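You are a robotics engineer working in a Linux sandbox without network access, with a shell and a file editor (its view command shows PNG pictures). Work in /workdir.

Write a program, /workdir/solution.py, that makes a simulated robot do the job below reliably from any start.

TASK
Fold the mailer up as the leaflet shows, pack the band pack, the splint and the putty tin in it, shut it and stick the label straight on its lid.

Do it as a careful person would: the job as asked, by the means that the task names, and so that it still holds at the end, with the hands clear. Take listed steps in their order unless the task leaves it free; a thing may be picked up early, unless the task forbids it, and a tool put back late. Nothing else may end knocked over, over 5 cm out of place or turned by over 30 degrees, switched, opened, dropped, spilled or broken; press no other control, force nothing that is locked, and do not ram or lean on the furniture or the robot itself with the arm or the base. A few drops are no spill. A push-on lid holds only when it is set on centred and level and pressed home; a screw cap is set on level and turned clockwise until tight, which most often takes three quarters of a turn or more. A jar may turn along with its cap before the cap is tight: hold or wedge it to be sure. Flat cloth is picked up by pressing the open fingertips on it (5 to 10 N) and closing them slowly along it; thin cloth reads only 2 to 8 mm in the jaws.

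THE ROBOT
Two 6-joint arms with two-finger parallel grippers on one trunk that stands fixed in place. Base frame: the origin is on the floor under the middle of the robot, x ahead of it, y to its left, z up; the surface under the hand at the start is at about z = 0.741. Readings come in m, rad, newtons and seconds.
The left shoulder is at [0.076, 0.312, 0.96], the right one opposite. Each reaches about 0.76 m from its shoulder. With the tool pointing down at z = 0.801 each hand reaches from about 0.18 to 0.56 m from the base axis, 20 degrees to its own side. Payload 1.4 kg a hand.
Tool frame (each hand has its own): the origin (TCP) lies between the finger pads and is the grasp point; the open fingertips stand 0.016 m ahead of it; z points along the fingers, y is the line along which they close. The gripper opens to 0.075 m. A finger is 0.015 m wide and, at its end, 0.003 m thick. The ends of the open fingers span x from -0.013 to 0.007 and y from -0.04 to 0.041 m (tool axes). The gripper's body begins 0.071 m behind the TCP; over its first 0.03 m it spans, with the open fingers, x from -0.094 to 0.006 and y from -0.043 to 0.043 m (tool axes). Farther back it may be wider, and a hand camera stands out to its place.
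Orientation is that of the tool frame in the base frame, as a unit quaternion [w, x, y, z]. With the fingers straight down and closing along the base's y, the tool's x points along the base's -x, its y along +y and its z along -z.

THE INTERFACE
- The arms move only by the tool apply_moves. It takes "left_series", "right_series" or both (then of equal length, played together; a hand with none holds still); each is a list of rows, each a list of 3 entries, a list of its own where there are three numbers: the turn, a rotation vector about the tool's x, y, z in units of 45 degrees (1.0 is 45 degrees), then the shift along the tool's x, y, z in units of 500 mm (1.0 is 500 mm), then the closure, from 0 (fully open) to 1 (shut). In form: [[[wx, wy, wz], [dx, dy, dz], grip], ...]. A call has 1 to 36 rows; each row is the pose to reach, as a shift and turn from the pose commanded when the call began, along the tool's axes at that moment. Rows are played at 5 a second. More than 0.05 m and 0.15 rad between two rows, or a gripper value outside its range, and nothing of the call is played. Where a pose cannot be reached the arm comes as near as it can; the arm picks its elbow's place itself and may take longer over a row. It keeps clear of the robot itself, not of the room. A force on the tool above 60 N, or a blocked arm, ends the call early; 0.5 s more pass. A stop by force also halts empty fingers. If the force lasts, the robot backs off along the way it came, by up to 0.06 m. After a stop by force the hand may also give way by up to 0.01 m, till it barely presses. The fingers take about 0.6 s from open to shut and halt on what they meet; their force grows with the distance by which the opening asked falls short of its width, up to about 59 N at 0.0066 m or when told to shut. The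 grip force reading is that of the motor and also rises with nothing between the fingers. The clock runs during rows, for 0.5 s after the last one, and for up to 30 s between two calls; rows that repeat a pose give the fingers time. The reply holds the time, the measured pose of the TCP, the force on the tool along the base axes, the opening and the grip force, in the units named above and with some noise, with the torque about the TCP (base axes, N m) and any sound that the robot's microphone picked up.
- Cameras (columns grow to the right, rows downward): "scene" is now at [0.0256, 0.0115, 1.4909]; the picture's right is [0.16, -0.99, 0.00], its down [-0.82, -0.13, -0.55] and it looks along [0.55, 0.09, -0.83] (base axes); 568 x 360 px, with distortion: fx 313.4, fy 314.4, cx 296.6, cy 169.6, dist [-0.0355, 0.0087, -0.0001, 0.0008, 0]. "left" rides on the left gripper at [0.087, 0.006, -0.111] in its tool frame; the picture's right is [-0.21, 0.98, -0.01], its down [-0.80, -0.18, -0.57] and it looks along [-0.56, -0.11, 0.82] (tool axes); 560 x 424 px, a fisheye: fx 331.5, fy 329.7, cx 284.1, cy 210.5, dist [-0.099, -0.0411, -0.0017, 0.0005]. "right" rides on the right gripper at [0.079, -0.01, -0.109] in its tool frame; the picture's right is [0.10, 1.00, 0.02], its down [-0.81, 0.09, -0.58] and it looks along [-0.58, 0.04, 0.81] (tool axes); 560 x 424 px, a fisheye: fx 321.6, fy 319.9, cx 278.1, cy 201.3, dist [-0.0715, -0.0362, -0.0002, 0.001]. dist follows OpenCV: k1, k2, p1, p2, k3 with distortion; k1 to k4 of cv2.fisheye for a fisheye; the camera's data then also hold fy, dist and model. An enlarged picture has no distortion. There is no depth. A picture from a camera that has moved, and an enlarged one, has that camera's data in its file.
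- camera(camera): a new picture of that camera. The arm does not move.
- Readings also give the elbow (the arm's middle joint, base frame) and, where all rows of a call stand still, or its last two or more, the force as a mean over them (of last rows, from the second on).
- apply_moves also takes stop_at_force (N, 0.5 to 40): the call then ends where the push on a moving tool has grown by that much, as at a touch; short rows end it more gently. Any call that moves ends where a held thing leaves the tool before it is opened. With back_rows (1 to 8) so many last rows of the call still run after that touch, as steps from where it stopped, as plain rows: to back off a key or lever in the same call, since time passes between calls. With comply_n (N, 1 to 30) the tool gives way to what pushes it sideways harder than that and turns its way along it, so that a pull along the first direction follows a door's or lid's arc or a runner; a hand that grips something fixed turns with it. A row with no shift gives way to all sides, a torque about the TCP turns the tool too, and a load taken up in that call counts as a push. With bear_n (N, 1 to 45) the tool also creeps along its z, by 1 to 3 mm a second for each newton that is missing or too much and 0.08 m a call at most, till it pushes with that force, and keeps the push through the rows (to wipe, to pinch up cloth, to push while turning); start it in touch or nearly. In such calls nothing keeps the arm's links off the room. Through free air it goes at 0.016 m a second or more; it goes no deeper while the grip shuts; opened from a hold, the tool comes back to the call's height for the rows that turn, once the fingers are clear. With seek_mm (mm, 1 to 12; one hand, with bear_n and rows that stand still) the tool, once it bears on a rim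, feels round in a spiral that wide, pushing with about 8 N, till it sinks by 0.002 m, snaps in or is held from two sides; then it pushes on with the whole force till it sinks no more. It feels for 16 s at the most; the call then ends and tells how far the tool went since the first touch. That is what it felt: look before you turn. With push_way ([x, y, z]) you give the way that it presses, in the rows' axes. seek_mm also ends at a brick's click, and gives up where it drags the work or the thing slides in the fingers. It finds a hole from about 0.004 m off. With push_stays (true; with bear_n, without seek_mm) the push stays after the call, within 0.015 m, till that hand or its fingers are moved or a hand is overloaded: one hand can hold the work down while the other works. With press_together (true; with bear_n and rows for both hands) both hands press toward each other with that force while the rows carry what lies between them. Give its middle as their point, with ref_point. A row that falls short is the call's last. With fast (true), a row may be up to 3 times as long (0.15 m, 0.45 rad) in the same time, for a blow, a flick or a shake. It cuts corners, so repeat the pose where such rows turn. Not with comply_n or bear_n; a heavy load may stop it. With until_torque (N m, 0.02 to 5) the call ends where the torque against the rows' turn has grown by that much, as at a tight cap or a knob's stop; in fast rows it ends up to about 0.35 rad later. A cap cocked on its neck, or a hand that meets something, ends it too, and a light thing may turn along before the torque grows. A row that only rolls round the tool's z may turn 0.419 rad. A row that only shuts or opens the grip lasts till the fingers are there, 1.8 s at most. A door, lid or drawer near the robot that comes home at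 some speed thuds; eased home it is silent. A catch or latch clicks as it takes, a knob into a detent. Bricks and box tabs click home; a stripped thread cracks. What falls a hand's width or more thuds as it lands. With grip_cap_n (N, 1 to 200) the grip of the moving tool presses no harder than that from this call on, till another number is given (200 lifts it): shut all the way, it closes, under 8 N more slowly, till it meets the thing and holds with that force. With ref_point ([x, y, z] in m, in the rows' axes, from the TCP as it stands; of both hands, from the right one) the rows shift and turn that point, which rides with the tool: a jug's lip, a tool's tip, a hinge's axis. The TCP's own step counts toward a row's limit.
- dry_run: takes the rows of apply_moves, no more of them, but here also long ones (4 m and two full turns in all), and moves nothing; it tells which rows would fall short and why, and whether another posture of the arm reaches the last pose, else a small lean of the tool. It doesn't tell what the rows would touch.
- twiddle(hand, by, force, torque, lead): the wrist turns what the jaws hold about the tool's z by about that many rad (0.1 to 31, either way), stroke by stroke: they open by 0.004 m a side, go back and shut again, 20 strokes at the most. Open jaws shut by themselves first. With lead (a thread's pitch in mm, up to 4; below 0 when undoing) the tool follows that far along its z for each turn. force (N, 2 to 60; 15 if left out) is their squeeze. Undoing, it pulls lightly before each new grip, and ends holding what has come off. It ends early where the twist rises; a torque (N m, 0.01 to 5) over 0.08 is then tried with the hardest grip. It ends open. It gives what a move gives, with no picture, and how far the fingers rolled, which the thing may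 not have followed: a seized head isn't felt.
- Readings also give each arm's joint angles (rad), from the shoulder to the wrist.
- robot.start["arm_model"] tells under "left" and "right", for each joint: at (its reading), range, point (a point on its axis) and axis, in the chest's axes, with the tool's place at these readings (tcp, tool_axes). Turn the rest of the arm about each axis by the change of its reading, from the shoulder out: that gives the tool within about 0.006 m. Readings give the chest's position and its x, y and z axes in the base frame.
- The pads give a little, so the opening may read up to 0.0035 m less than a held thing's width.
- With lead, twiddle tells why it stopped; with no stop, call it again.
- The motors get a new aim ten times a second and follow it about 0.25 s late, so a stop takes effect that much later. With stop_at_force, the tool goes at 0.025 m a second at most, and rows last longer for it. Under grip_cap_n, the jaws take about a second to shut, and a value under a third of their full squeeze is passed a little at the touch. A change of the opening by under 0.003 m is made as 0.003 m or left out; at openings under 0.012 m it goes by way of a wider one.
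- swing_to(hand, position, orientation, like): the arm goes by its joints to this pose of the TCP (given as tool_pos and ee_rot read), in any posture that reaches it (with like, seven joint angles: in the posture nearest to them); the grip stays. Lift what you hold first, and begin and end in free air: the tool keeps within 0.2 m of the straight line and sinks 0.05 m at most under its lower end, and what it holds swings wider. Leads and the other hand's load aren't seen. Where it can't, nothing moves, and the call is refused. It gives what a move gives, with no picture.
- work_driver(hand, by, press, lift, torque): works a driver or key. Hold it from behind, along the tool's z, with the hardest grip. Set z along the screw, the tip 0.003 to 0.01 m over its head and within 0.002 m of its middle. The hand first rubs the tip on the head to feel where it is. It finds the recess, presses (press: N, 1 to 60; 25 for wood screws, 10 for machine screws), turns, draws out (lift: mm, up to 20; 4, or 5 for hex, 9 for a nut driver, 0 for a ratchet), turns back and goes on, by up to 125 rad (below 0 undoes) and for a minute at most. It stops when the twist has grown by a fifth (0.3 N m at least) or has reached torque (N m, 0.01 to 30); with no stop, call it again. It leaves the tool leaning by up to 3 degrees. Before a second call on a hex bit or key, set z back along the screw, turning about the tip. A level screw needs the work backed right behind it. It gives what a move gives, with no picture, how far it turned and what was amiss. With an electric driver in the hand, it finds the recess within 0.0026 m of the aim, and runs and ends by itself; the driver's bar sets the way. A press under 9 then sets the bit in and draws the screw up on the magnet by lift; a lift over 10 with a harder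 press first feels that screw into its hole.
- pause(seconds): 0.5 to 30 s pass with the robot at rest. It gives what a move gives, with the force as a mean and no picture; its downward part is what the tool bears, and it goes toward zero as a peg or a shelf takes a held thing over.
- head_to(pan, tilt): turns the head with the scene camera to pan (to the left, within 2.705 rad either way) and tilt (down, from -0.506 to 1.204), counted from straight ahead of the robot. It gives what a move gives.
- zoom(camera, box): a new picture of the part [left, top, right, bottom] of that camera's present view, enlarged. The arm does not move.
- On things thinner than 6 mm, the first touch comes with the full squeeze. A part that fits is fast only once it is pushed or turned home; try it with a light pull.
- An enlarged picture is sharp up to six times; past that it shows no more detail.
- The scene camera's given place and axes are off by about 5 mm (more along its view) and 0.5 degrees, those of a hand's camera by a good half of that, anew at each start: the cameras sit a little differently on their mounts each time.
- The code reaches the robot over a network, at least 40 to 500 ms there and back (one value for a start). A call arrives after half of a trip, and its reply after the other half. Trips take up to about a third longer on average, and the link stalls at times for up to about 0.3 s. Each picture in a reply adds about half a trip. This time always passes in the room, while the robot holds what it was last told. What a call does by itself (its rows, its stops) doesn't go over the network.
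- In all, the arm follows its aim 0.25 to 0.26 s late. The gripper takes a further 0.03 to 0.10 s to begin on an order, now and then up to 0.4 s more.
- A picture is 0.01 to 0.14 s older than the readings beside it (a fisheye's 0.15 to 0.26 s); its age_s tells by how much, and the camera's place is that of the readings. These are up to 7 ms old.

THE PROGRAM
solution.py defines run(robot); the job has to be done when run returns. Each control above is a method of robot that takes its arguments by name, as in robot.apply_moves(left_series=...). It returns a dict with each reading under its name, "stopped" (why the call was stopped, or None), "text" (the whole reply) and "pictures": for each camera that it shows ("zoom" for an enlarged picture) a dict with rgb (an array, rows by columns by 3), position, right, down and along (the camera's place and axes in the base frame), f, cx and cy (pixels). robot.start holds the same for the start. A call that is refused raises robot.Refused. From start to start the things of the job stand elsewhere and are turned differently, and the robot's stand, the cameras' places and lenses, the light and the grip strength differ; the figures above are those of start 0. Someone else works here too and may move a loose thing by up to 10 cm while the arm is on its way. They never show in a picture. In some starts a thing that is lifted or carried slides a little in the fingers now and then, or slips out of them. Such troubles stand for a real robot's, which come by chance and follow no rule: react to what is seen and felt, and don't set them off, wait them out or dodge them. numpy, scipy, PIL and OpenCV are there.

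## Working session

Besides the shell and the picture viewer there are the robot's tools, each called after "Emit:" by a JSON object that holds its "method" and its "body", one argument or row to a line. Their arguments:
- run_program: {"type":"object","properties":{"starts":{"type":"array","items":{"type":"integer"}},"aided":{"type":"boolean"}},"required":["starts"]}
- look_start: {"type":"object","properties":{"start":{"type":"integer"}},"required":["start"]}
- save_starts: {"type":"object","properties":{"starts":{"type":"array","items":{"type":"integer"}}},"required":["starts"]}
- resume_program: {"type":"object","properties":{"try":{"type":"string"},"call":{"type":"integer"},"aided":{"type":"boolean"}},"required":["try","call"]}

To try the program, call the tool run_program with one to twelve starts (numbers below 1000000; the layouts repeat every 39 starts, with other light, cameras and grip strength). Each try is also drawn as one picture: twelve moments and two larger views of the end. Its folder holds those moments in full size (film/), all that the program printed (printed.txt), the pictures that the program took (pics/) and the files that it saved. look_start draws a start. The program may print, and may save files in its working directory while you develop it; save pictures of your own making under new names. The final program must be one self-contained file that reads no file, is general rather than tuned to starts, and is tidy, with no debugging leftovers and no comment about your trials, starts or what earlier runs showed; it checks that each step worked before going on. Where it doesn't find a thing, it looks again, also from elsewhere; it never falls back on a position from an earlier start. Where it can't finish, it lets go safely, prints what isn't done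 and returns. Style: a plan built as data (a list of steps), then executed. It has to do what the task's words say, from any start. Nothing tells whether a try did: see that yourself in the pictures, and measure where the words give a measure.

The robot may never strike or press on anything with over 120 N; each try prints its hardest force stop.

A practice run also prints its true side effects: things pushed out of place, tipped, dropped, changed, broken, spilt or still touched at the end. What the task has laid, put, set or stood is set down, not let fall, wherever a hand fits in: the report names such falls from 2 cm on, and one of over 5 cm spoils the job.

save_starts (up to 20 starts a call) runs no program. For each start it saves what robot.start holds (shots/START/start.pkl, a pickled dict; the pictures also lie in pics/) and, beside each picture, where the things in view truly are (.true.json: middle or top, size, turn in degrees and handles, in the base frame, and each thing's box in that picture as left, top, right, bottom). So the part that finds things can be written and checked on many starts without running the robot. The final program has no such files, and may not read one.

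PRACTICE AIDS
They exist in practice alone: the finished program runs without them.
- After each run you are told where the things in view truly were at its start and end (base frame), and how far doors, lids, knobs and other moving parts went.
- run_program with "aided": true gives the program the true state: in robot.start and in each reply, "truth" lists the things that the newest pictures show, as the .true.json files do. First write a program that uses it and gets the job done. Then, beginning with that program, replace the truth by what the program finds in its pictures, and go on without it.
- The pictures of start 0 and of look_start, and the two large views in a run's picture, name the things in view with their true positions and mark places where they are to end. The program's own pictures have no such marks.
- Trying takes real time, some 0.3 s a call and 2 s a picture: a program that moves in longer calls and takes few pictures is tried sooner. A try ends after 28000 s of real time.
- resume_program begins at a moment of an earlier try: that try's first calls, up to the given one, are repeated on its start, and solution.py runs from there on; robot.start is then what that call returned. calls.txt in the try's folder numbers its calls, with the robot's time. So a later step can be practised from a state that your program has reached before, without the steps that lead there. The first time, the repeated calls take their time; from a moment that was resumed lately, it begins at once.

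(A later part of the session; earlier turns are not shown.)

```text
        arm, read = self.arms[hand], self.arms[hand].read
        with contextlib.suppress(self.robot.Refused):
            self.note(self.robot.swing_to(hand=hand, position=read[:3, 3].tolist(), orientation=quaternion(read),
                                          like=reading_from_joints(hand, solve_arm(hand, read)[0])))
        arm.told = arm.sent = read

    def move(self, paths, speed=0.1, **options):
        """Plays paths of equal length together: {hand: [pose or (pose, closure), ...]}."""
        return self.play(self.rows_along({hand: [(self.arms[hand].to_read(goal[0]), goal[1]) if isinstance(goal, tuple)
                                                 else (self.arms[hand].to_read(goal), None) for goal in path]
                                          for hand, path in paths.items()}, speed), **options)

    def rows_along(self, paths, speed):
        rows = {hand: [] for hand in paths}
        last = {hand: (self.arms[hand].told, self.arms[hand].closure) for hand in paths}
        for goals, pace in zip(zip(*paths.values()), np.broadcast_to(speed, len(next(iter(paths.values()))))):
            goals = {hand: (T, last[hand][1] if closure is None else closure) for hand, (T, closure) in zip(paths, goals)}
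            gaps = np.array([gap(last[hand][0], goals[hand][0]) for hand in paths])
            count = max(1, math.ceil(5 * np.max(gaps / [pace, 0.5]) - 0.05))
            shares = np.arange(1, count + 1) / count
            for hand in paths:
                (A, a), (B, b) = last[hand], goals[hand]
                rows[hand] += zip(blend(A, B, shares), a + (b - a) * shares)
            last = goals
        return rows

    def follow(self, hand, joints, closure):
        """Goes through joint vectors as briskly as rows allow."""
        q = np.vstack([np.linspace(a, b, 200) for a, b in zip(joints, joints[1:])])
        T = forward(hand, q)[0]
        shifts, turns = gap(T[:-1], T[1:])
        rows = np.cumsum(np.maximum(shifts / 0.033, turns / 0.105))
        count = max(1, math.ceil(rows[-1]))
        chosen = np.searchsorted(rows, rows[-1] * np.arange(1, count + 1) / count - 1e-9) + 1
        return self.play({hand: [(read, closure) for read in self.arms[hand].to_read(T[chosen])]})

    def play(self, rows, slips=4, **options):
        """Plays rows of read poses and closures; tells whether all were played to the full.

        Card that only brushes both fingers stops the robot like a lost thing: so many such slips are passed over.
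        """
        total = len(next(iter(rows.values())))
        size = math.ceil(total / math.ceil(total / 36))
        for first in range(0, total, size):
            series = {}
            for hand, steps in rows.items():
                arm, steps = self.arms[hand], steps[first:first + size]
                moves = inverse(arm.sent) @ np.array([arm.send(T) for T, _ in steps])
                series[hand + "_series"] = [[(rotvec(T[:3, :3]) / (45 * DEG)).tolist(), (T[:3, 3] / 0.5).tolist(),
                                             float(np.clip(closure, 0, 1))] for T, (_, closure) in zip(moves, steps)]
                arm.closure = steps[-1][1]
            reply = self.note(self.robot.apply_moves(**series, **options))
            if not reply["stopped"] and "out of reach" not in reply["text"]:
                continue
            wanted = {hand: [(arm.told, arm.closure)] for hand, arm in self.arms.items()}
            slipped = re.search(r"row (\d+).*left the tool", reply["text"])
            for hand in HANDS if slipped else rows:
                if reply["stopped"] or f"{hand} hand out of reach" in reply["text"]:
                    self.come_to_rest(hand)
            if not (slipped and slips):
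                return False
            rest = {hand: steps[min(first + int(slipped[1]), total) - 1:] for hand, steps in rows.items()}
            wanted.update({hand: steps[:1] for hand, steps in rest.items()})
            return self.play(self.rows_along(wanted, 0.16), slips - 1) and self.play(rest, slips - 1, **options)
        return True

    def grip(self, hand, closure, **options):
        return self.play({hand: [(self.arms[hand].told, closure)] * 2}, **options)
```

```bash
cd /workdir && cat src/work.py src/slide.py
```

```text
# ---------------------------------------------------------------- working on the mailer

BRACE = np.array([0.45, 0.45, 0])
PARKED = {hand: pose(axes(-EZ, -EX), (0.27, -0.45 * SIDE[hand], 1.0)) for hand in HANDS}


def box_points(T, size, step=0.02):
    """Points on the sides and top of a box that stands on the origin of T."""
    grid = np.stack(np.meshgrid(*[np.linspace(-0.5, 0.5, 2 + int(s / step)) for s in size]), -1).reshape(-1, 3)
    grid = grid[(np.abs(grid).max(1) == 0.5) & (grid[:, 2] > -0.5)]
    return apply(T, (grid + [0, 0, 0.5]) * size)


@dataclass
class Stroke:
    """Stops with the tool poses chosen for them."""

    hand: str
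    stops: list
    poses: np.ndarray

    def __getitem__(self, part):
        return Stroke(self.hand, self.stops[part], self.poses[part])


class Bench:
    """The robot together with what is known of the things on the table."""

    def __init__(self, rig):
        self.rig, self.arms = rig, rig.arms
        self.mailer = None
        self.angles = {name: 0.0 for name in PANELS}
        self.things = {}
        self.holds = {}
        self.random = np.random.default_rng(0)

    def room(self, hand, angles=None, without=(), other=None):
        """The room for a hand, with the other arm where it is, or at the given poses and closure."""
        points = [apply(self.mailer, raised_points({**self.angles, **(angles or {})}, without))]
        points += [cloud for name, cloud in self.things.items() if name not in without]
        arm = self.arms[OTHER[hand]]
        return Room(hand, self.mailer[2, 3], np.vstack(points),
                    whole_arm(arm.hand, *(other or ([arm.at, arm.aim], arm.closure))))

    def plan(self, hand, *choices, alone=True):
        """The best of several lists of stops, as a stroke. Alone: the other arm will be out of the way."""
        found, trouble = [], None
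        for stops in choices:
            other = (PARKED[OTHER[hand]], 1.0) if alone else None
            try:
                found.append((*plan_stroke(self.mailer, stops, (self.room(hand, stop.angles, stop.without, other)
                                                                for stop in stops)), stops))
            except Trouble as error:
                trouble = error
        if not found:
            raise trouble
        poses, _, stops = min(found, key=lambda entry: entry[1])
        return Stroke(hand, stops, poses)

    def travel(self, hand, goal, closure=1.0):
        """Takes a hand through free air to a pose."""
        self.let_go(hand)
        arm = self.arms[hand]
        joints = self.room(hand).route(arm.aim, goal, min(closure, arm.closure), self.random)
        if not self.rig.follow(hand, joints, closure):
            raise Trouble(f"the {hand} hand was stopped on its way")

    def begin(self, stroke):
        """Travels to a stroke's first stop and gives the rest of it."""
        self.travel(stroke.hand, stroke.poses[0], stroke.stops[0].closure)
        return stroke[1:]

    def pushed(self, stroke, extra=0.0):
        return [pushing(stroke.hand, T, self.mailer[:3, :3] @ stop.force + extra, stop.at)
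                for stop, T in zip(stroke.stops, stroke.poses)]

    def play(self, stroke, extra=0.0, **options):
        """Plays a stroke; a hand that holds the mailer braces against its push."""
        paths = {stroke.hand: [(T, stop.closure) for stop, T in zip(stroke.stops, self.pushed(stroke, extra))]}
        for hand, (T, force) in self.holds.items():
            paths[hand] = [pushing(hand, T, force - self.mailer[:3, :3] @ (BRACE * stop.force)) for stop in stroke.stops]
        if not self.rig.move(paths, [stop.speed for stop in stroke.stops], **options):
            raise Trouble(f"the {stroke.hand} hand was stopped in its stroke")

    def short_of(self, stroke):
        return apply(stroke.poses[-1], TIP) - apply(self.arms[stroke.hand].at, TIP)

    def settle(self, stroke, most=4.0, repeats=3):
        """At a stroke's last stop, pushes on harder or softer (by so many newtons at most) till the tips are there."""
        way, extra = unit(np.diff(apply(stroke.poses[-2:], TIP), axis=0)[0]), 0.0
        for _ in range(repeats):
            lag = self.short_of(stroke) @ way
            if abs(lag) > MM:
                extra = np.clip(extra + 220 * lag, -most / 2, most)
                self.play(stroke[-1:], extra * way)

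    def home_in(self, hand, goal, within=0.8 * MM):
        """In free air, makes up for what the tool falls short of a pose."""
        arm = self.arms[hand]
        for _ in range(3):
            lag = apply(goal, TIP) - apply(arm.at, TIP)
            if not within < np.linalg.norm(lag) < 0.012:
                break
            self.rig.move({hand: [pose(None, 0.7 * lag) @ arm.aim]})

    def tip(self, hand):
        """Where the fingertips are in the mailer's frame, in mm."""
        return apply(inverse(self.mailer) @ self.arms[hand].at, TIP) / MM

    def hold(self, spots, *strokes, press=22):
        """Pins the mailer down at one of the spots with the shut tips of the hand that these strokes leave free."""
        hand, stops = OTHER[strokes[0].hand], [stop for stroke in strokes for stop in stroke.stops]
        poses = np.vstack([[*stroke.poses, *self.pushed(stroke)] for stroke in strokes])
        room = self.room(hand, other=(poses, min(stop.closure for stop in stops)))
        room.points = np.vstack([room.points] + [apply(self.mailer, raised_points({**self.angles, **stop.angles}))
                                                 for stop in stops])
        room.points = room.points[np.unique((room.points / 0.01).round(), axis=0, return_index=True)[1]]
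        like = near(2, (-0.4 * SIDE[hand], 0.2, -1), 60)
        brace = -BRACE * max((stop.force for stop in stops), key=lambda force: math.hypot(*force[:2]))
        stop = either([touch((*spot, 3), EZ, like, force=brace - press * EZ) for spot in spots])
        T = plan_stroke(self.mailer, [stop], [room])[0][0]
        self.travel(hand, pose(None, 0.02 * EZ) @ T)
        force = -press * EZ * min(1, 0.165 / gap(T, pushing(hand, T, -press * EZ))[0])
        for force in np.outer((1, 0.8, 0.6), force):
            if self.rig.move({hand: [pushing(hand, T, force * share) for share in (0, 0.2, 0.45, 0.7, 1)]},
                             [0.07, 0.1, 0.16, 0.16, 0.16]):
                self.holds[hand] = T, force
                return
        raise Trouble(f"the {hand} hand cannot hold the mailer down")

    def let_go(self, hand):
        if hand in self.holds:
            T, force = self.arms[hand].at, self.holds.pop(hand)[1]
            self.rig.move({hand: [pushing(hand, T, force * share) for share in (0.7, 0.45, 0.2, 0)]
                           + [pose(None, 0.025 * EZ) @ T]}, 0.16)

    def step_back(self):
        """Takes both hands out of the head camera's way."""
        for hand in sorted(HANDS, key=lambda hand: hand in self.holds):
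            if gap(self.arms[hand].aim, PARKED[hand])[0] > 0.01:
                self.travel(hand, PARKED[hand])


def on_panel(name, x, y, angles, off=0, **more):
    """A stop with the fingertips on a panel's outside, at a place of the flat blank (mm), or so far off it."""
    place = folded(angles)[name]
    return touch(apply(place, np.array([x, y, -off]) * MM) / MM, -place[:3, 2], angles=angles, **more)


FINGER_EDGES = np.array([(x, side * (2.5 + 0.37 * back), 16 - back) for back in range(0, 50, 4)
                         for x in (7, -9 - 1.27 * back) for side in (-1, 1)]) * MM


def behind(name, x, y, angles, like, off=0, **more):
    """A stop with shut fingers laid on a panel's outside, their tips over a place of the flat blank (mm)."""
    place, outline = folded(angles)[name], PANELS[name][3]
    costs = like(TURNS)
    turns = place[:3, :3].T @ TURNS[np.isfinite(costs)]
    flat = pose(turns, np.array([x, y, 0]) * MM - turns @ TIP)
    points = apply(flat, FINGER_EDGES)
    over = np.all((points[..., :2] > outline.min(0)[:2]) & (points[..., :2] < outline.max(0)[:2]), -1)
    depth = np.where(over, points[..., 2], 0).max(1)
    flat[:, 2, 3] -= depth + off * MM
    return Stop(place @ flat, costs[np.isfinite(costs)] + ((points[..., 2].max(1) + depth) / 0.03) ** 2, angles, **more)


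def astride(name, x, y, angles, bends, ways, **more):
    """A stop with a finger on each face of a panel and the tips at a place of the flat blank (mm).

    bends: what the panel's own crease may be; ways: where the tool may point, in degrees from the blank's x.
    """
    ways = np.asarray(ways, float) * DEG
    turns = np.array([axes(z, s * np.cross(EZ, z)) for s in (1, -1) for z in rot(np.outer(ways, EZ)) @ EX])
    flat = pose(turns, np.array([x, y, 1.5]) * MM - turns @ TIP)
    poses = np.vstack([folded({**angles, name: bend})[name] @ flat for bend in bends])
    costs = np.repeat(((np.array(bends) - np.mean(bends)) / 40) ** 2, len(flat))
    return Stop(poses, costs, angles, grasps=np.tile(1e3 * np.concatenate([ways, ways + 10]), len(bends)),
                **{"without": (name,), **more})


# ---------------------------------------------------------------- sliding the blank

def slide(bench, goal):
    """Presses on the flat blank with the shut tips of both hands and slides it to a pose."""
    frames, paths = blend(bench.mailer, goal, np.linspace(0, 1, 5)), {}
    for hand in HANDS:
        spot = np.array([SIDE[hand] * 135, 0, 3])
        stop = touch(spot, EZ, near(2, -EZ, 40), force=-8 * EZ)
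        stops = [replace(stop, poses=inverse(bench.mailer) @ frame @ stop.poses, grasps=1e3 * np.arange(len(stop.costs)))
                 for frame in frames]
        poses = bench.plan(hand, stops).poses
        bench.travel(hand, pose(None, 0.02 * EZ) @ poses[0])
        ways = unit(np.gradient(apply(frames, spot * MM), axis=0))
        paths[hand] = ([poses[0], pushing(hand, poses[0], stop.force)]
                       + [pushing(hand, T, stop.force + 3.6 * way) for T, way in zip(poses, ways)]
                       + [pushing(hand, poses[-1], stop.force), poses[-1], pose(None, 0.025 * EZ) @ poses[-1]])
    bench.rig.move(paths, 0.06)
    bench.mailer = goal
```

```bash
cd /workdir && cat src/fold.py
```

```text
# ---------------------------------------------------------------- strokes that fold

LEANS = (42, 30, 18, 8)


def prising(panel, hinge, out, radius, top, push, lift, tilt):
    """Stops that raise a flat flap: a finger lands beside its edge, pushes on it and takes it up by friction."""
    hinge, crease = np.array([*hinge, 0.0]), np.cross(out, EZ)
    tilts = np.tile(np.arange(-42, 43, 7), 2)
    costs = ((tilts - tilt) / (20 if tilt else 40)) ** 2
    # The pad stands almost upright, and its lower corner leads: else it is a ramp that rides over the card.
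    turns = (rot(np.outer(np.sign(tilts), EZ) * -6 * DEG) @ rot(-crease * 6 * DEG) @ rot(np.outer(tilts, out) * DEG)
             @ np.repeat([axes(-EZ, crease), axes(-EZ, -crease)], len(tilts) // 2, 0))

    def stop(angle, reach, push=0.0, up=0.0, height=0.0, speed=0.08):
        return touch(hinge + rot(crease * angle * DEG) @ out * reach + EZ * height, EZ, lambda _: costs,
                     out, turns, closure=0, force=up * EZ - push * rot(crease * 0.7 * angle * DEG) @ out,
                     without=(panel,), speed=speed, grasps=1e3 * np.arange(len(turns)))

    return ([stop(0, radius + 8, height=18), stop(0, radius + 8), stop(0, radius + 8, 0, -4),
             stop(0, radius + 1, 7.5, -4.5, speed=0.035), stop(0, radius + 1, push, -2, speed=0.04),
             stop(0, radius + 1, push, 0, speed=0.02)]
            + [stop(a, radius + 1, push, lift * min(1, a / 12), speed=0.01 + a / 2000) for a in np.linspace(0, top, 6)[1:]]
            + [stop(top - 8, radius + 2, speed=0.15), stop(top - 15, radius + 18)])


def crease_push(panel, angles, radius, length=200):
    """About the force that holds a panel at its angle, at a distance (mm) from a crease of some length."""
    return folded(angles)[panel][:3, 2] * (0.45 + 0.006 * angles[panel]) * length / radius


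def shovel_turns(way, spread=(-20, -10, 0, 10, 20), slopes=(27, 33)):
    """Orientations in which the lower finger is a flat wedge that points along a level way."""
    return np.array([axes(heading * math.cos(slope * DEG) - EZ * math.sin(slope * DEG), side * np.cross(heading, EZ))
                     for heading in rot(np.outer(spread, EZ) * DEG) @ unit(way) for slope in slopes for side in (1, -1)])


def eased(stops):
    """The same stops backwards, with the push fading out."""
    return [replace(stop, force=np.array(stop.force) * share)
            for stop, share in zip(stops[::-1], np.linspace(0.7, 0, len(stops)))]


def back_lifting(hand):
    """Stops that slide the lower of the open fingers under a wing, up to its crease, and lift lid and back wall."""
    s = SIDE[hand]
    more = dict(closure=0, without=("lid", f"{hand} wing"))
    entry = [touch((s * x, 192, z), EZ, near(2, (-s, 0, 0), 50), -EZ, shovel_turns((-s, 0.2, 0)),
                   force=-s * push * EX, speed=0.05, **more)
             for x, z, push in ((162, 22, 0), (158, 1, 0), (120, 1, 0), (101, 1, 1.5))]

    def stop(angle, x=98):
        angles = {"back": angle, "lid": 5 + angle / 20}
        place, across = folded(angles)["lid"], rot(EX * min(angle, 100) * DEG) @ EZ
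        return touch(apply(place, np.array([s * x, 192, 0]) * MM) / MM, -place[:3, 2],
                     both(near(2, (-s, 0.1, -0.4), 36), near(1, across, 50, True)), -across,
                     angles=angles, force=crease_push("back", angles, 130), **more)

    lift = [stop(angle) for angle in (10, 22, 36, 52, 70, 88, 104, 122)]
    return entry + lift + eased([stop(54, 170)] + lift[3:-1])


def back_pressing(hand, now, over):
    """Stops that bend the standing back wall far over with shut fingers, so that it springs back upright."""
    def stop(angle, off=0):
        angles = {"back": angle, "lid": 2}
        x, y = np.interp(angle, (55, 100), (80, 25)), np.interp(angle, (45, 100), (185, 134))
        return behind("lid", SIDE[hand] * x, y, angles, near(2, (-SIDE[hand], 0, -1), 75), off, speed=0.05,
                      force=crease_push("back", angles, y - 62) * np.clip((angle - now) / 50, 0, 1))

    way = [stop(now, 25)] + [stop(angle) for angle in np.linspace(now, over, 6)]
    return way + eased([stop(88, 25)] + [stop(angle) for angle in np.linspace(88, over, 5)[:-1]])


def leaning(out, lean, skews=(-12, 0, 12)):
    """Orientations whose fingers close across a crease and lean outward from it, with their costs."""
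    crease, tilts = np.cross(out, EZ), np.tile(np.arange(-56, 57, 8), 2)
    turns = (rot(-crease * lean * DEG) @ rot(np.outer(tilts, out) * DEG)
             @ np.repeat([axes(-EZ, crease), axes(-EZ, -crease)], len(tilts) // 2, 0))
    return (np.vstack([rot(EZ * skew * DEG) @ turns for skew in skews]),
            np.concatenate([(tilts / 45) ** 2 + abs(skew) / 30 for skew in skews]))


def rearing(panel, edge, out, way, back, lean, length):
    """Stops that put a leaning finger under the raised edge of a panel and take it through a list of creases.

    back: the creases on the way back, as the card follows the finger. length: of the crease, in mm.
    """
    crease, (turns, costs) = np.cross(out, EZ), leaning(out, lean)
    costs += ((42 - lean) / 45) ** 2

    def stop(angles, off=0.0, high=0.0):
        place, slope = folded(angles)[panel], sum(angles.values())
        point = apply(place, np.array([*edge, 0]) * MM) / MM - 17 * rot(crease * max(slope, 90 - lean) * DEG) @ out
        point = np.maximum(point, (-np.inf, -np.inf, 1)) + off * out + high * EZ
        rise = min(90 - slope, lean + 12) * DEG
        size = (0.45 + 0.006 * max(angles.values())) * length / np.interp(slope + lean, (70, 90), (40, 46))
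        size *= np.clip((slope - sum(way[0].values())) / 20, 0, 1) / math.sin(slope * DEG + rise)
        return touch(point, EZ if slope < 40 else -place[:3, 2], lambda _: costs, out, turns, angles=angles,
                     force=size * (EZ * math.sin(rise) - out * math.cos(rise)), without=tuple(angles), speed=0.05,
                     closure=closure_for(np.interp(slope, (60, 120), (75, 40))))

    return ([stop(way[0], 22, 20), stop(way[0], 14)] + [stop(angles) for angles in way]
            + eased([stop(back[-1], 20, 5)] + [stop(angles) for angles in back[::-1]]))


def front_turning(x, now, over, lean):
    way, back = np.linspace(now, over, 9), np.linspace(over, 88, 5)[1:]
    return rearing("front", (x, -124.5), -EY, *([{"front": a} for a in part] for part in (way, back)), lean, 200)


def ear_turning(ear, angles, over):
    """Stops that swing an ear far into the box with shut fingers."""
    hand, wall, _ = ear.split()
    now = angles[ear]

    def stop(angle, off=0):
        then = {**angles, ear: angle}
        y = np.interp(angle, (0, 70, 130), (73, 79, 71)) * (1 if wall == "back" else -1)
        return behind(ear, SIDE[hand] * 146, y, then, near(2, (-SIDE[hand], 0.2, -1.2), 60),
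                      off, force=crease_push(ear, then, 46, 57) * np.clip((angle - now) / 50, 0, 1), speed=0.05)

    way = [stop(now, 16)] + [stop(angle) for angle in np.linspace(now, over, 7)]
    return way + eased([stop(75, 20)] + [stop(angle) for angle in np.linspace(75, over, 5)[:-1]])


def ear_pressing(ear, angles):
    """Stops that set shut fingertips across an ear's top edge and draw it down to the floor: its wall stands upright."""
    hand, wall, _ = ear.split()
    turns = TURNS[(np.abs(TURNS[:, 0, 0]) > 0.75) & (np.abs(TURNS[:, 2, 0]) < 0.2) & (TURNS[:, 2, 2] < -0.5)]

    def stop(angle, high=0.0, press=0.0):
        place = folded({**angles, wall: angle})[ear]
        point = apply(place, np.array([SIDE[hand] * 125, 120 if wall == "back" else -120, 1.5]) * MM) / MM
        return touch(point + high * EZ, EZ, both(near(2, -EZ, 70), near(0, EX, 45, True)), None, turns, angles={wall: angle}, force=-press * EZ,
                     without=(ear,), speed=0.04, grasps=1e3 * np.arange(len(turns)))

    now = angles[wall]
    return [stop(now, 22), stop(now, 0, 2), stop(now, 0, 6), stop(92, 0, 8), stop(88, 3), stop(86, 25)]


def side_panels(hand):
    return tuple(f"{hand} {name}" for name in ("outer", "top", "inner", "front ear", "back ear"))


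def side_angles(hand, outer, rolled):
    """The creases of a side wall whose inner part is rolled so far."""
    top = np.interp(rolled, (0, 68, 117, 180), (0, 54, 78, 90))
    return dict(zip(side_panels(hand), (outer, top, rolled - top)))


def side_creasing(hand, skew):
    """Stops that clamp the inner wall together with the narrow top, bend both far over and raise the outer wall.

    Pushed from outside, the top would stay half bent and the tabs would not reach their slots.
    """
    s, y, names = SIDE[hand], 1.3 * skew - 42, side_panels(hand)

    def stop(outer, top, press=0.0, out=0, opening=0):
        angles = dict(zip(names, (outer, top, 0)))
        return astride(names[1], s * (167.5 + 8 * math.sin(skew * DEG) + out), y, angles, [top], [90 + s * (90 - skew)],
                       without=names, speed=0.04, force=-press * EZ, closure=closure_for(opening))

    turns = stop(10, 23).poses[:, :3, :3]
    entry = [touch((s * x, y, z), EZ, None, -EZ, turns, closure=closure_for(opening), without=names, speed=0.05)
             for x, z, opening in ((250, 22, 44), (245, 2, 44), (200, 2, 30))]
    return (entry + [stop(10, 23, opening=14)] + [stop(10, 23), stop(6, 45, 3), stop(2, 70, 6), stop(0, 92, 8), stop(0, 108, 9)]
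            + [stop(20, 96, 1), stop(40, 80), stop(55, 68, -2), stop(42, 62), stop(30, 60), stop(30, 60, 0, 5, 36),
               stop(30, 60, 0, 85, 36)])


def side_lifting(hand, now):
    """Stops that stand the outer wall up with shut fingers."""
    s, outer = SIDE[hand], f"{hand} outer"

    def stop(angle, off=0):
        like = both(near(2, (-s, 0.3, -0.7), 32), near(1, (-0.6 * s, 0, 1), 40, True))
        return behind(outer, s * 152, -5, {outer: angle}, like, off, without=side_panels(hand), speed=0.05,
                      force=crease_push(outer, {outer: angle}, 52, 125) * np.clip((angle - now) / 30, 0, 1))

    def away(angle):
        return replace(stop(angle), poses=pose(None, 0.025 * s * EX) @ stop(angle).poses)

    way = [away(now)] + [stop(angle) for angle in np.linspace(now, 91, 5)]
    return way + eased([away(48)] + [stop(angle) for angle in (48, 59, 70, 81)])


def side_rolling(hand, y, angles):
    """Stops that roll the inner wall over with one finger, while the other bears up the outer wall."""
    s, outer, inner = SIDE[hand], f"{hand} outer", f"{hand} inner"
    now = np.array([angles[outer], angles[f"{hand} top"] + angles[inner]])

    def stop(raised, rolled, off=0):
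        then = side_angles(hand, raised, rolled)
        places = folded(then)
        high, radius = np.interp(rolled, (90, 170), (46, 27)), np.interp(raised + rolled, (120, 200, 260), (20, 34, 38))
        point = apply(places[inner], np.array([s * (173.1 + radius), y, -off]) * MM) / MM
        span = point - apply(places[outer], np.array([s * (103.2 + high), y, 0]) * MM) / MM
        turns, costs = leaning(s * EX, min(50, math.atan2(span[2], -s * span[0]) / DEG), (0,))
        share = np.clip((raised - now[0]) / (88 - now[0]), 0, 1)
        return touch(point, -places[inner][:3, 2], lambda _: costs, -s * EX, turns, angles=then, speed=0.03,
                     closure=closure_for(min(46, np.linalg.norm(span)) + off), without=side_panels(hand),
                     force=share * np.array([-2.4 * s, 0, -np.interp(raised + rolled, (150, 200, 270), (0, 3, 1.5))]))

    upright = 86, max(now[1], 98)
    way = [*np.linspace(now, upright, 4), *np.linspace(upright, (88, 152), 4)[1:]]
    return [stop(*now, 20)] + [stop(*pair) for pair in way] + side_seating(hand, y)


def side_seating(hand, y):
    """Stops that nip the rolled wall, so that its tabs come over their slots, and then open the jaws again.

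    The inner finger keeps pushing outward and down: the tabs can only drop in once the nip lets go.
    """
    s, turns = SIDE[hand], axes((0.04 * SIDE[hand], 0.67, -0.74), -EY)[None]
    return [touch((s * x, y, z), -s * EX, None, -s * EX, turns, angles=side_angles(hand, 90, 180), speed=0.04,
                  closure=closure_for(opening), without=side_panels(hand), force=(s * push, 0.3 * press, -press),
                  at=PALM if press > 5 else TIP)
            for x, z, opening, push, press in ((86, 30, 34, 3.5, 2), (93, 24, 20, 4, 2), (95, 24, 7, 4, 0),
                                               (95, 23, 7, 9, 6), (95, 19, 14, 9, 12), (95, 16, 18, 9, 20),
                                               (95, 14, 18, 9, 28), (95, 24, 18, 1, 0), (82, 30, 44, 0, 0),
                                               (78, 100, 70, 0, 0))]


def side_raising(hand, angles, lean):
    outer, rolled = angles[f"{hand} outer"], angles[f"{hand} top"] + angles[f"{hand} inner"]
    way = [(outer, rolled), *np.linspace((outer + 10, rolled + 10), (86, rolled + 25), 5), (88, 70)]
    back = np.linspace((88, 60), (46, 36), 4)
    return rearing(f"{hand} inner", (SIDE[hand] * 233.7, 0), SIDE[hand] * EX,
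                   *([side_angles(hand, *pair) for pair in part] for part in (way, back)), lean, 70)


# ---------------------------------------------------------------- steps that fold

def prise(bench, hand, panel, hinge, out, radius, top, lift, spots, attempt, tilt=0):
    stroke = bench.plan(hand, prising(panel, hinge, out, radius, top, min(6 + 2 * lift + 1.5 * attempt, 16), lift, tilt))
    bench.hold(spots, stroke, press=25)
    for _ in range(2):
        bench.play(bench.begin(stroke)[:-2])
        caught = np.linalg.norm(bench.short_of(stroke[:-2])) < 0.024
        if caught:
            bench.settle(stroke[:-2], 3, 2)
            bench.rig.wait(3)
        bench.play(stroke[-2:])
        if caught:
            return


def bend_over(bench, stroke, dwell=8):
    """Plays a stroke, staying a while before its last five stops, so that the crease takes the bend."""
    bench.play(stroke[:-5])
    bench.settle(stroke[:-5])
    bench.rig.wait(dwell)
    bench.play(stroke[-5:])
    bench.angles.update(stroke.stops[-1].angles)


def raise_back(bench, attempt):
    hand, angles = "left", bench.angles
    s = SIDE[hand]
    if angles["back"] > 40:
        stroke = bench.plan(hand, back_pressing(hand, angles["back"], 149))
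        bench.hold([(-s * 120, -15), (-s * 135, -15)], stroke)
        bend_over(bench, bench.begin(stroke))
    elif angles[f"{hand} wing"] > 8:
        stroke = bench.plan(hand, back_lifting(hand))
        bench.hold([(-s * 55, 0), (-s * 72, 5), (-s * 120, 0)], stroke, press=25)
        bend_over(bench, bench.begin(stroke), 5)
    else:
        prise(bench, hand, f"{hand} wing", (s * 92.2, 192), s * EX, 53.5, 42, 2.7, [(-s * 45, 195), (-s * 45, 175)], attempt)


def raise_front(bench, attempt):
    hand, now = "left", bench.angles["front"]
    s = SIDE[hand]
    if now > 8:
        stroke = bench.plan(hand, *(front_turning(s * 32, now, 149, lean) for lean in LEANS))
        bench.hold([(-s * x, 25) for x in (20, 40, 60, 120)], stroke)
        bend_over(bench, bench.begin(stroke))
    else:
        prise(bench, hand, "front", (-s * 26, -61.5), -EY, 63, 45, 4.2, [(-s * x, 10) for x in (56, 64, 72, 82)], attempt, -s * 42)


def fold_ear(bench, attempt, ear):
    hand = ear.split()[0]
    stroke = bench.plan(hand, ear_turning(ear, bench.angles, 142))
    bench.hold([(-SIDE[hand] * x, 0) for x in (30, 55, 75)], stroke, press=14)
    bend_over(bench, bench.begin(stroke), 5)


def roll_side(bench, attempt, hand):
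    s, angles = SIDE[hand], bench.angles
    spots = [(-s * x, 0) for x in (25, 45)]
    if angles[f"{hand} outer"] > 25:
        stroke = bench.plan(hand, *(side_rolling(hand, y, angles) for y in (20,)))
        bench.hold(spots, stroke)
        bench.play(bench.begin(stroke)[:-8])
        bench.rig.heard = ""
        for _ in range(3):
            if "click" not in bench.rig.heard:
                for k in range(-8, -3):
                    bench.play(stroke[k:k + 1])
                bench.rig.wait(1)
        bench.play(stroke[-3:])
        bench.angles.update(stroke.stops[-1].angles)
    elif angles[f"{hand} top"] + angles[f"{hand} inner"] > 8:
        stroke = bench.plan(hand, *(side_raising(hand, angles, lean) for lean in LEANS))
        bench.hold(spots, stroke, press=18)
        bend_over(bench, bench.begin(stroke), 5)
    else:
        prise(bench, hand, f"{hand} inner", (s * 170, 0), s * EX, 63.7, 52, 2.4, spots, attempt)
```

```bash
cd /workdir && cat exp/dev.py exp/e36.py exp/e34.py exp/e26.py exp/e27.py; cat b.sh f.sh l.sh ls.sh
```

```text
# ---- development helpers
import time
np.set_printoptions(formatter={'float':lambda v:'%.0f'%v},linewidth=200)
_LOG=open('log.txt','w')
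def log(*a):
    print(*a,file=_LOG);_LOG.flush()
TRUE_NAMES={'front wall':'front','back wall':'back','lid':'lid','tuck flap':'tuck'};SHORT={'front':'F','back':'B','lid':'lid','tuck':'tuck'}
for _s in HANDS:
    for _n,_m,_k in (('front ear','front ear','fe'),('back ear','back ear','be'),('outer wall','outer','o'),('wall top','top','t'),('inner wall','inner','i'),('lid wing','wing','w')):
        TRUE_NAMES[f'{_s} {_n}']=f'{_s} {_m}';SHORT[f'{_s} {_m}']=_s[0].upper()+_k
TRUTH={};TRUE_ANGLES={}
def take_truth(r):
    for t in r.get('truth',[]):
        TRUTH[t['name']]=t
        if 'now' in t and t['name'][7:] in TRUE_NAMES: TRUE_ANGLES[TRUE_NAMES[t['name'][7:]]]=t['now']
KNOWN=('stops so far','time_s','chest','head pan','left joints','right joints')+tuple(h+'_'+k for h in HANDS for k in ('tool','ee','contact','moment','opening','grip','joint','elbow','mean'))
_note=Rig.note
def _noted(self,r):
    c=TRUTH.get('mailer');take_truth(r);d=TRUTH.get('mailer')
    if c and (math.dist(c['centre'],d['centre'])>.004 or abs(c['yaw']-d['yaw'])>2):
        import traceback;log('   MOVED',f"[{r['time_s']:.0f}s]",np.subtract(d['centre'],c['centre'])*1000,d['yaw']-c['yaw'],[f.name for f in traceback.extract_stack()[-7:-1] if f.name[0]!='_'])
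    e=' ; '.join(l for l in r['text'].replace(r['stopped'] or '@','').split('\n') if l and not l.startswith(KNOWN))
    if e or r['stopped']: log('   >>',f"[{r['time_s']:.0f}s]",r['stopped'] or '',e[:260])
    return _note(self,r)
Rig.note=_noted
DIG=[0]
def tstr(r):
    if 'mailer' not in TRUTH: return ''
    t=TRUTH['mailer'];fresh={TRUE_NAMES.get(u['name'][7:]) for u in r.get('truth',[])}
    return f"M{[int(round(v*1000)) for v in t['centre']]} {t['yaw']:.0f} t{t['tilt']} | "+' '.join(sorted(f"{SHORT[n]}{'=' if n in fresh else '~'}{a:.{DIG[0]}f}" for n,a in TRUE_ANGLES.items() if abs(a)>2.5))
def true_mailer():
    m=TRUTH['mailer'];z=m['centre'][2]-0.0015
    P,Q=[np.zeros(2)],[m['centre'][:2]];F=folded(TRUE_ANGLES)
    return level(*m['centre'][:2],(m['centre'][2]+sum(m['foot_top_z']))/3-0.0015,m['yaw']*DEG)
def sync(b):
    b.mailer=true_mailer();b.angles.update(TRUE_ANGLES)
    for n in ('band pack','splint','putty tin'):
        if n in TRUTH: t=TRUTH[n];b.things[n]=box_points(level(*t['centre'][:2],t['foot_top_z'][0],t['yaw']*DEG),t['size'])
    if 'label' in TRUTH and 'feeder' not in b.things:
        t=TRUTH['label'];b.things['feeder']=box_points(level(*t['centre'][:2],b.mailer[2,3],t['yaw']*DEG)@pose(None,[0,0.025,0]),(0.12,0.145,0.078))
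def state(b,tag,*hands):
    rig=b.rig;s=f"[{rig.reply['time_s']:.0f}s] {tag}: ";Mi=inverse(b.mailer)
    for h in hands:
        a=rig.arms[h];A=Mi@a.at;C=Mi@a.aim
        s+=f"{h[0]} tip{apply(A,TIP)*1000} F{Mi[:3,:3]@a.force} o{a.opening*1000:.0f} "
    log(s,tstr(rig.reply))
def show(b,poses):
    Mi=inverse(b.mailer)
    log('   plan',' '.join('z%s x%s'%tuple(''.join('%+d'%round(v*9) for v in (Mi@T)[:3,k]) for k in (2,0))+';' for T in poses))
def stored_bench(robot,known='',st=12):
    LONG={v:k for k,v in SHORT.items()}
    for w in known.replace('~','=').split(): TRUE_ANGLES[LONG[w.split('=')[0]]]=float(w.split('=')[1])
    take_truth(robot.start)
    if st is None:
        c=TRUTH['mailer']['centre'];st=min({0:(.407,-.007),12:(.45,.119),25:(.447,.078)}.items(),key=lambda kv:math.hypot(kv[1][0]-c[0],kv[1][1]-c[1]))[0]
    if 'left' not in robot.start['pictures'] or 'scene' not in robot.start['pictures']:
        r=robot.pause(seconds=0.5)
        for h in ('left','right','scene'): p=robot.camera(camera=h);take_truth(p);r['pictures'].update(p['pictures'])
        robot.start=r
    rig=Rig(robot)
    for h in HANDS:
        e,m=STORED[f'{st} {h}'];rig.arms[h].errors=np.array(e);rig.arms[h].mount=np.array(m)
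        u,_,v=np.linalg.svd(rig.arms[h].mount[:3,:3]);rig.arms[h].mount[:3,:3]=u@v
    rig.sc=View(robot.start['pictures']['scene'])
    b=Bench(rig);sync(b);return b
def shot(b,p=(0,0,30),w=110):
    rig=b.rig;u=rig.sc.project(apply(b.mailer,np.array(p)*MM));u=np.clip(u,[w+1,w*.63+1],[567-w,359-w*.63])
    r=rig.robot.zoom(camera='scene',box=[int(u[0]-w),int(u[1]-w*.63),int(u[0]+w),int(u[1]+w*.63)]);take_truth(r);return r
FAKE=False
def peek(b,h,p,w=50):
    if FAKE: return
    a=b.arms[h];v=View(b.rig.robot.start['pictures'][h]);u=v.project(apply(b.mailer,np.array(p)*MM),a.at@a.camera_mount())
    u=np.clip(u,[w+1,w*.63+1],[559-w,423-w*.63])
    take_truth(b.rig.robot.zoom(camera=h,box=[int(u[0]-w),int(u[1]-w*.63),int(u[0]+w),int(u[1]+w*.63)]))

_hold=Bench.hold
def _held(self,spots,*a,**k):
    _hold(self,spots,*a,**k);h=OTHER[a[0].hand];A=self.arms[h]
    state(self,f"held z{(inverse(self.mailer)@A.at)[:3,2]*9}",h)
Bench.hold=_held
_play=Bench.play
VERB=[0];SHOTS=[0]
def _played(self,st,*a,**k):
    n=len(st.stops);step=VERB[0] or n
    for i in range(0,n,step):
        p=st[i:i+step];_play(self,p,*a,**k)
        if SHOTS[0] and not a: self.rig.reply['truth']=shot(self).get('truth',[])
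        if VERB[0] or not a and n!=5 and n!=2: state(self,f"  {i+len(p.stops)}/{n} lag{self.mailer[:3,:3].T@self.short_of(p)*1000}"+(' x%.1f'%np.linalg.norm(a[0]) if a else ''),st.hand)
Bench.play=_played
_plan=Bench.plan
def _planned(self,*a,**k):
    t=time.process_time();s=_plan(self,*a,**k);show(self,s.poses[::2]);return s
Bench.plan=_planned
def look(b,tag='',**fake):
    b.step_back();TRUE_ANGLES.update({k:v for k,v in b.angles.items() if k!='floor'});log(f'LOOK {tag} [{b.rig.reply["time_s"]:.0f}s]',tstr(shot(b,(0,20,40),125)))
    if FAKE: b.angles.update({k.replace('_',' '):v for k,v in fake.items()})
    else: sync(b)
_wait=Rig.wait
def _waited(self,*a):
    _wait(self,*a)
    if VERB[0]: log('  waited',[round(a.opening*1000,1) for a in self.arms.values()],tstr(self.reply))
Rig.wait=_waited

def guarded(f):
    def run(robot):
        try: f(robot)
        except Trouble as e:
            import traceback;log('Trouble',e,[x.name for x in traceback.extract_tb(e.__traceback__)][1:])
    return run
def why(b,hand,stop,alone=False):
    r=b.room(hand,stop.angles,stop.without,(PARKED[OTHER[hand]],1.) if alone else None);T=b.mailer@stop.poses;ok=solve_arm(hand,T)[1]>.04
    log('why: reach',ok.sum(),'of',len(ok));T=T[ok]
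    if not len(T): return
    g=r.clearance(T,stop.closure,True);F=folded({**b.angles,**stop.angles})
    for k in np.argsort(-g)[:3]:
        parts={n:apply(b.mailer@F[n],PANEL_POINTS[n]) for n in PANELS if n not in stop.without};parts={n:p[p[:,2]>b.mailer[2,3]+.005] for n,p in parts.items()};parts.update(b.things)
        far=whole_arm(OTHER[hand],PARKED[OTHER[hand]],1.)
        base=Room(hand,r.table,np.zeros((0,3)),far).clearance(T[k:k+1],stop.closure,True)[0]
        gs={n:Room(hand,-1,p,far).clearance(T[k:k+1],stop.closure,True)[0] for n,p in parts.items() if len(p)}
        log('  why z',(inverse(b.mailer)@T[k])[:3,2]*9,'x',(inverse(b.mailer)@T[k])[:3,0]*9,'table/trunk %.0f other %.0f'%(base*1e3,r.from_robot(T[k:k+1],stop.closure)[0]*1e3),{n:round(v*1e3) for n,v in gs.items() if v<.006})
_plan2=Bench.plan
def _why_planned(self,hand,*choices,**k):
    try: return _plan2(self,hand,*choices,**k)
    except Trouble as e:
        m=re.search(r'stop (\d+)',str(e))
        if m and WHY[0]: why(self,hand,choices[-1][int(m[1])],k.get('alone',True))
        raise
WHY=[1]
Bench.plan=_why_planned

def eye(b,h,target,way,dist=0.2,w=60):
    "takes a hand's camera to look at a mailer point (mm) along a way"
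    m=b.arms[h].camera_mount();along=TURNS@m[:3,2];c=np.arccos(np.clip(along@unit(way),-1,1));k=c<0.5
    place=np.array(target)*MM-unit(way)*dist-TURNS[k]@m[:3,3]
    st=b.plan(h,[Stop(pose(TURNS[k],place),(c[k]/.3)**2)]);b.begin(st);b.rig.wait();peek(b,h,target,w)
@guarded
def run(robot):
    b=stored_bench(robot,'B=84 F=84 Lbe=82 Lfe=82 Li=71 Lo=53 Lt=35 Rbe=80 Rfe=85 Ri=43 Ro=32 Rt=3 Lw=20');A=b.angles
    VERB[0]=3;DIG[0]=1
    roll_side(b,0,'left');look(b,'rolled')
    roll_side(b,0,'right');look(b,'rolled')
@guarded
def run(robot):
    b=stored_bench(robot,'B=86 F=86 Lbe~82 Lfe~82 Li~61 Lo~52 Lt~53 Lw~21 Rbe=76 Rfe=80');A=b.angles
    hand='left';s=SIDE[hand];o=OTHER[hand]
    stroke = b.plan(hand, *(side_rolling(hand, y, A) for y in (0,-15,15)))
    b.hold([(-s * x, 0) for x in (25, 45)], stroke, press=22);DIG[0]=1
    r=b.begin(stroke);b.play(r[:-4]);VERB[0]=1;b.play(r[-4:-2]);b.angles.update(side_angles(hand,90,180))
    T=stroke.poses[-3];X=s*b.mailer[:3,0]
    def go(op,out,down):
        P=pose(None,(op-36)/2*MM*X)@T
        b.rig.move({hand:[(pushing(hand,P,out*X-down*EZ),closure_for(op))]});b.rig.wait(1);state(b,f'{op} {out} {down} g{b.rig.reply["left_grip_force"]}',hand)
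    VERB[0]=0
    for a in ((36,6,0),(36,10,0),(36,14,0),(20,6,0),(9,6,0),(9,8,4),(13,8,4),(17,8,6),(24,8,9),(24,2,0)): go(*a)
    b.rig.move({hand:[(pose(None,-0.008*X)@T,closure_for(36))]});state(b,'off',hand)
    b.rig.move({hand: [(pose(None, 0.08 * EZ) @ b.arms[hand].aim,0.1)]})
    look(b,hand)
@guarded
def run(robot):
    b=stored_bench(robot,'B~80 F~80 Lbe=82 Lfe=82 Lw=21 Rbe~82 Rfe~85 Li=19');A=b.angles
    hand='left';s=SIDE[hand];o=OTHER[hand]
    VERB[0]=1
    stroke=b.plan(hand,*(side_creasing(hand,y) for y in (0,10,20,30)))
    b.hold([(-s * x, 0) for x in (25, 50)], stroke, press=16)
    b.play(b.begin(stroke[:4]));b.home_in(hand,stroke.poses[3]);state(b,'home',hand);peek(b,hand,(-166,-40,12),60)
    b.rig.grip(hand,1);state(b,'clamp',hand);peek(b,hand,(-166,-40,12),60)
    b.play(stroke[4:9]);peek(b,hand,(-166,-40,3),60);b.rig.wait(4);b.play(stroke[9:]);b.angles.update(stroke.stops[-1].angles)
    look(b,hand)
@guarded
def run(robot):
    b=stored_bench(robot,'B~80 F~81 Lbe=82 Lfe=82 Li=14 Lo=25 Lt=54 Lw=21 Rbe~82 Rfe~80');A=b.angles
    hand='left';s=SIDE[hand];o=OTHER[hand]
    VERB[0]=3
    lift=b.plan(hand,side_lifting(hand,A['left outer']))
    stroke = b.plan(hand, *(side_rolling(hand, y, {**A,'left outer':49}) for y in (-25,-10, 5)))
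    b.hold([(-s * x, 0) for x in (25, 45)], lift,stroke, press=16)
    bend_over(b,b.begin(lift),4);VERB[0]=1
    b.play(b.begin(stroke));b.angles.update(side_angles(hand,90,180))
    b.rig.grip(hand, 1, grip_cap_n=15);b.rig.wait(2);peek(b,hand,(-100,-40,40),100)
    b.rig.grip(hand, closure_for(b.arms[hand].opening/MM+14), grip_cap_n=200);b.rig.wait()
    b.rig.move({hand: [pose(None, 0.07 * EZ) @ b.arms[hand].aim]})
    look(b,hand)
cd /workdir; cat src/core.py src/blank.py src/motion.py src/work.py src/slide.py src/fold.py exp/stored.py exp/dev.py exp/$1.py > solution.py; python3 -m py_compile solution.py
cd /workdir; sh b.sh $1 && N=9000 python3 tools/fake.py ${2:-12} 2>&1 | grep -E "why|plan|Trouble|Error|cpu|, in " | cut -c1-330
cd /workdir; d=$(ls -d runs/* | tail -1); cut -c1-${W:-220} $d/log.txt | tail -n ${N:-200}; python3 tools/mont.py tmp/m.jpg ${1:-3} ${2:-1} $(ls $d/pics/*zoom.png | tail -n ${3:-12}) 2>/dev/null
N=${N:-70} W=250 sh l.sh 2 1 4 | grep -v -E "plan z|x[0-9]\.[0-9]:" | sed -E 's/ [LR][a-z]+~[0-9.]+//g; s/M\[.*t0 \|//; s/ [LR][bf]e=(8|9)[0-9.]*//g'
```

```bash
cd /workdir && sed -n 26,92p src/motion.py; cat runs/081_start12/log.txt | cut -c1-230 | tail -20
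```

```text
def whole_arm(hand, T, closure):
    """Balls for an arm and its gripper at one or more poses, in one list."""
    T = np.reshape(T, (-1, 4, 4))
    (a, ra), (b, rb) = arm_balls(hand, solve_arm(hand, T)[0]), gripper_balls(T, closure)
    return np.concatenate([a, b], 1).reshape(-1, 3), np.tile(np.concatenate([ra, rb]), len(T))


def from_gripper(x, y, z, closure):
    """Roughly how far points in the tool's frame are from the gripper, all in mm."""
    half = (1 - closure) * FULL_OPENING / 2 / MM
    out, ahead, wide = np.abs(y) - half, z - 16, np.abs(x + 44) - 51
    finger = np.maximum.reduce([-out, out - 27, 0.94 * (out - 2.5) + 0.35 * ahead, wide, ahead, -66 - z,
                                0.79 * ahead - 0.61 * (x + 7)])
    plate = np.maximum.reduce([wide, np.abs(y) - 43, np.abs(z + 76) - 14])
    motor = np.maximum(np.sqrt((x + 47) ** 2 + y ** 2) - 34, np.abs(z + 120) - 35)
    camera = np.sqrt((x - np.clip(x, -20, 86)) ** 2 + y ** 2 + (z + 122) ** 2) - np.clip(x / 4, 8, 20)
    return np.minimum.reduce([finger, plate, motor, camera]), np.sqrt(x ** 2 + out ** 2 + ahead ** 2)


def nearest(centres, radii, points, reach=0.0):
    """For each set of balls, its least distance from points (or from balls with the radii in reach)."""
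    flat, points = centres.reshape(-1, 3).astype(np.float32), points.astype(np.float32)
    squares = (flat ** 2).sum(1)[:, None] - 2 * flat @ points.T + (points ** 2).sum(1)
    least = (np.sqrt(np.maximum(squares, 0)) - np.float32(reach)).min(1)
    return (least.reshape(centres.shape[:2]) - radii).min(1)


class Room:
    """What one arm has to keep clear of: the table, points of things, the other arm and the robot's trunk."""

    def __init__(self, hand, table, points, other):
        self.hand, self.table, self.points, self.other = hand, table, points, other

    def from_robot(self, T, closure):
        (arm, arm_radii), (tool, tool_radii) = arm_balls(self.hand, solve_arm(self.hand, T)[0]), gripper_balls(T, closure)
        gaps = nearest(np.concatenate([arm, tool], 1), np.concatenate([arm_radii, tool_radii]), *self.other)
        for centre, limit in ((apply(T, [-0.044, 0, -0.085]), 0.232), (arm[:, 0], 0.188), (apply(T, [0.086, 0, -0.122]), 0.16)):
            gaps = np.minimum(gaps, np.maximum(centre[:, 0] - limit, centre[:, 2] - 0.79 - limit))
        return gaps

    def clearance(self, T, closure, touching=False):
        """The least gap at each pose. A touching tool is forgiven what is close to its fingertips."""
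        arm, arm_radii = arm_balls(self.hand, solve_arm(self.hand, T)[0])
        half = (1 - closure) * FULL_OPENING / 2 / MM
        corners = [(x, s * y, z) for x in (7, -95) for s in (-1, 1) for y, z in ((half + 27, -50), (43, -66))]
        corners += [(104, 0, -118), (90, 0, -104)] + ([] if touching else [(0, -half, 17), (0, half, 17)])
        gaps = np.minimum(apply(T, np.array(corners) * MM)[..., 2].min(1), (arm[..., 2] - arm_radii).min(1))
        gaps -= self.table + CARD
        gaps = np.minimum(gaps, self.from_robot(T, closure))
        left = np.flatnonzero(gaps > -0.02) if len(self.points) else []
        for first in range(0, len(left), 100):
            some = left[first:first + 100]
            back = inverse(T[some]).astype(np.float32) / np.float32(MM)
            x, y, z = np.moveaxis(back[:, :3, :3] @ self.points.T.astype(np.float32) + back[:, :3, 3:], 1, 0)
            away, from_tips = from_gripper(x, y, z, closure)
            if touching:
                away += np.maximum(0, 16 - 0.3 * from_tips)
            gaps[some] = np.minimum.reduce([gaps[some], away.min(1) * MM,
                                            nearest(arm[some, :6], arm_radii[:6], self.points)])
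        return gaps

    def route(self, start, goal, closure, random):
        """Joint vectors of a free way between two poses."""
        ends = np.array([start, goal])
        end_joints, end_gaps = solve_arm(self.hand, ends)[0], self.clearance(ends, closure)
   plan z+6+5-5 x+4-8-3; z+5+6-4 x+4-7-4; z+3+6-6 x+2-7-5; z+1+7-6 x+1-6-7; z+0+6-7 x+0-7-6; z+0+6-7 x+0-7-6; z+0+6-7 x+0-7-6; z+0+6-7 x+0-7-6; z+0+6-7 x+0-7-6;
[726s] held z[-1 3 -8]: r tip[34 -13 -1] F[-0 3 20] o0  M[380, 44, 736] -90 t0 | B=83.9 F=83.7 Lbe=82.5 Lfe=82.3 Li~71.6 Lo~52.5 Lt~34.9 Lw~19.7 Rbe=79.5 Rfe=84.2 Ri=43.2 Ro=32.0
[732s]   3/9 lag[-3 1 -3]: l tip[-98 19 62] F[-1 2 -4] o41  M[380, 44, 736] -90 t0 | B=81.8 F=82.3 Lbe=87.5 Lfe=87.6 Li=71.5 Lo=80.1 Lt=34.8 Lw=19.7 Rbe=79.5 Rfe=84.2 Ri~43.2 Ro~32.0
[734s]   6/9 lag[-0 1 -5]: l tip[-87 19 47] F[-3 -2 2] o32  M[380, 44, 736] -90 t0 | B=81.8 F=82.2 Lbe=90.0 Lfe=90.0 Li=92.7 Lo=90.4 Lt=44.4 Lw=19.7 Rbe=79.5 Rfe=84.2 Ri~43.2 Ro~32.0
[736s]   9/9 lag[2 -2 -6]: l tip[-104 22 31] F[3 -1 2] o20  M[380, 44, 736] -90 t0 | B=82.0 F=82.3 Lbe=89.9 Lfe=89.9 Li=121.7 Lo=90.4 Lt=52.3 Lw~19.7 Rbe=79.5 Rfe=84.2 Ri~43.2 Ro=32.0
[737s]   1/1 lag[5 -1 -6]: l tip[-103 21 30] F[1 -1 1] o9  M[380, 44, 736] -89 t0 | B=82.1 F=82.3 Lbe=90.0 Lfe=90.0 Li=122.2 Lo=90.5 Lt=57.2 Lw~19.7 Rbe=79.5 Rfe=84.2 Ri~43.2 Ro=32.0
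[739s]   1/1 lag[6 -1 -6]: l tip[-105 21 30] F[5 -2 9] o9  M[380, 44, 736] -89 t0 | B=82.2 F=82.4 Lbe=90.0 Lfe=90.0 Li=121.3 Lo=90.4 Lt=58.2 Lw~19.7 Rbe=79.5 Rfe=84.2 Ri~43.2 Ro=32.0
[740s]   1/1 lag[5 -0 0]: l tip[-107 20 19] F[5 0 4] o13  M[380, 44, 736] -89 t0 | B=82.3 F=82.4 Lbe=90.0 Lfe=90.0 Li=120.2 Lo=90.4 Lt=59.3 Lw~19.7 Rbe=79.5 Rfe=84.2 Ri~43.2 Ro=32.0
[742s]   1/1 lag[7 2 3]: l tip[-110 18 14] F[6 1 10] o17  M[380, 44, 736] -89 t0 | B=82.4 F=82.5 Lbe=90.0 Lfe=90.0 Li=119.5 Lo=90.4 Lt=60.1 Lw~19.7 Rbe=79.5 Rfe=84.2 Ri~43.2 Ro=32.0
   >> [743s]  right hand out of reach, approached as far as the arm can: row 2 (row 2: the arm would meet the robot's body; short by 0.004 m and 0.017 rad)
Trouble the left hand was stopped in its stroke ['run', 'roll_side', '_played', 'play']
```

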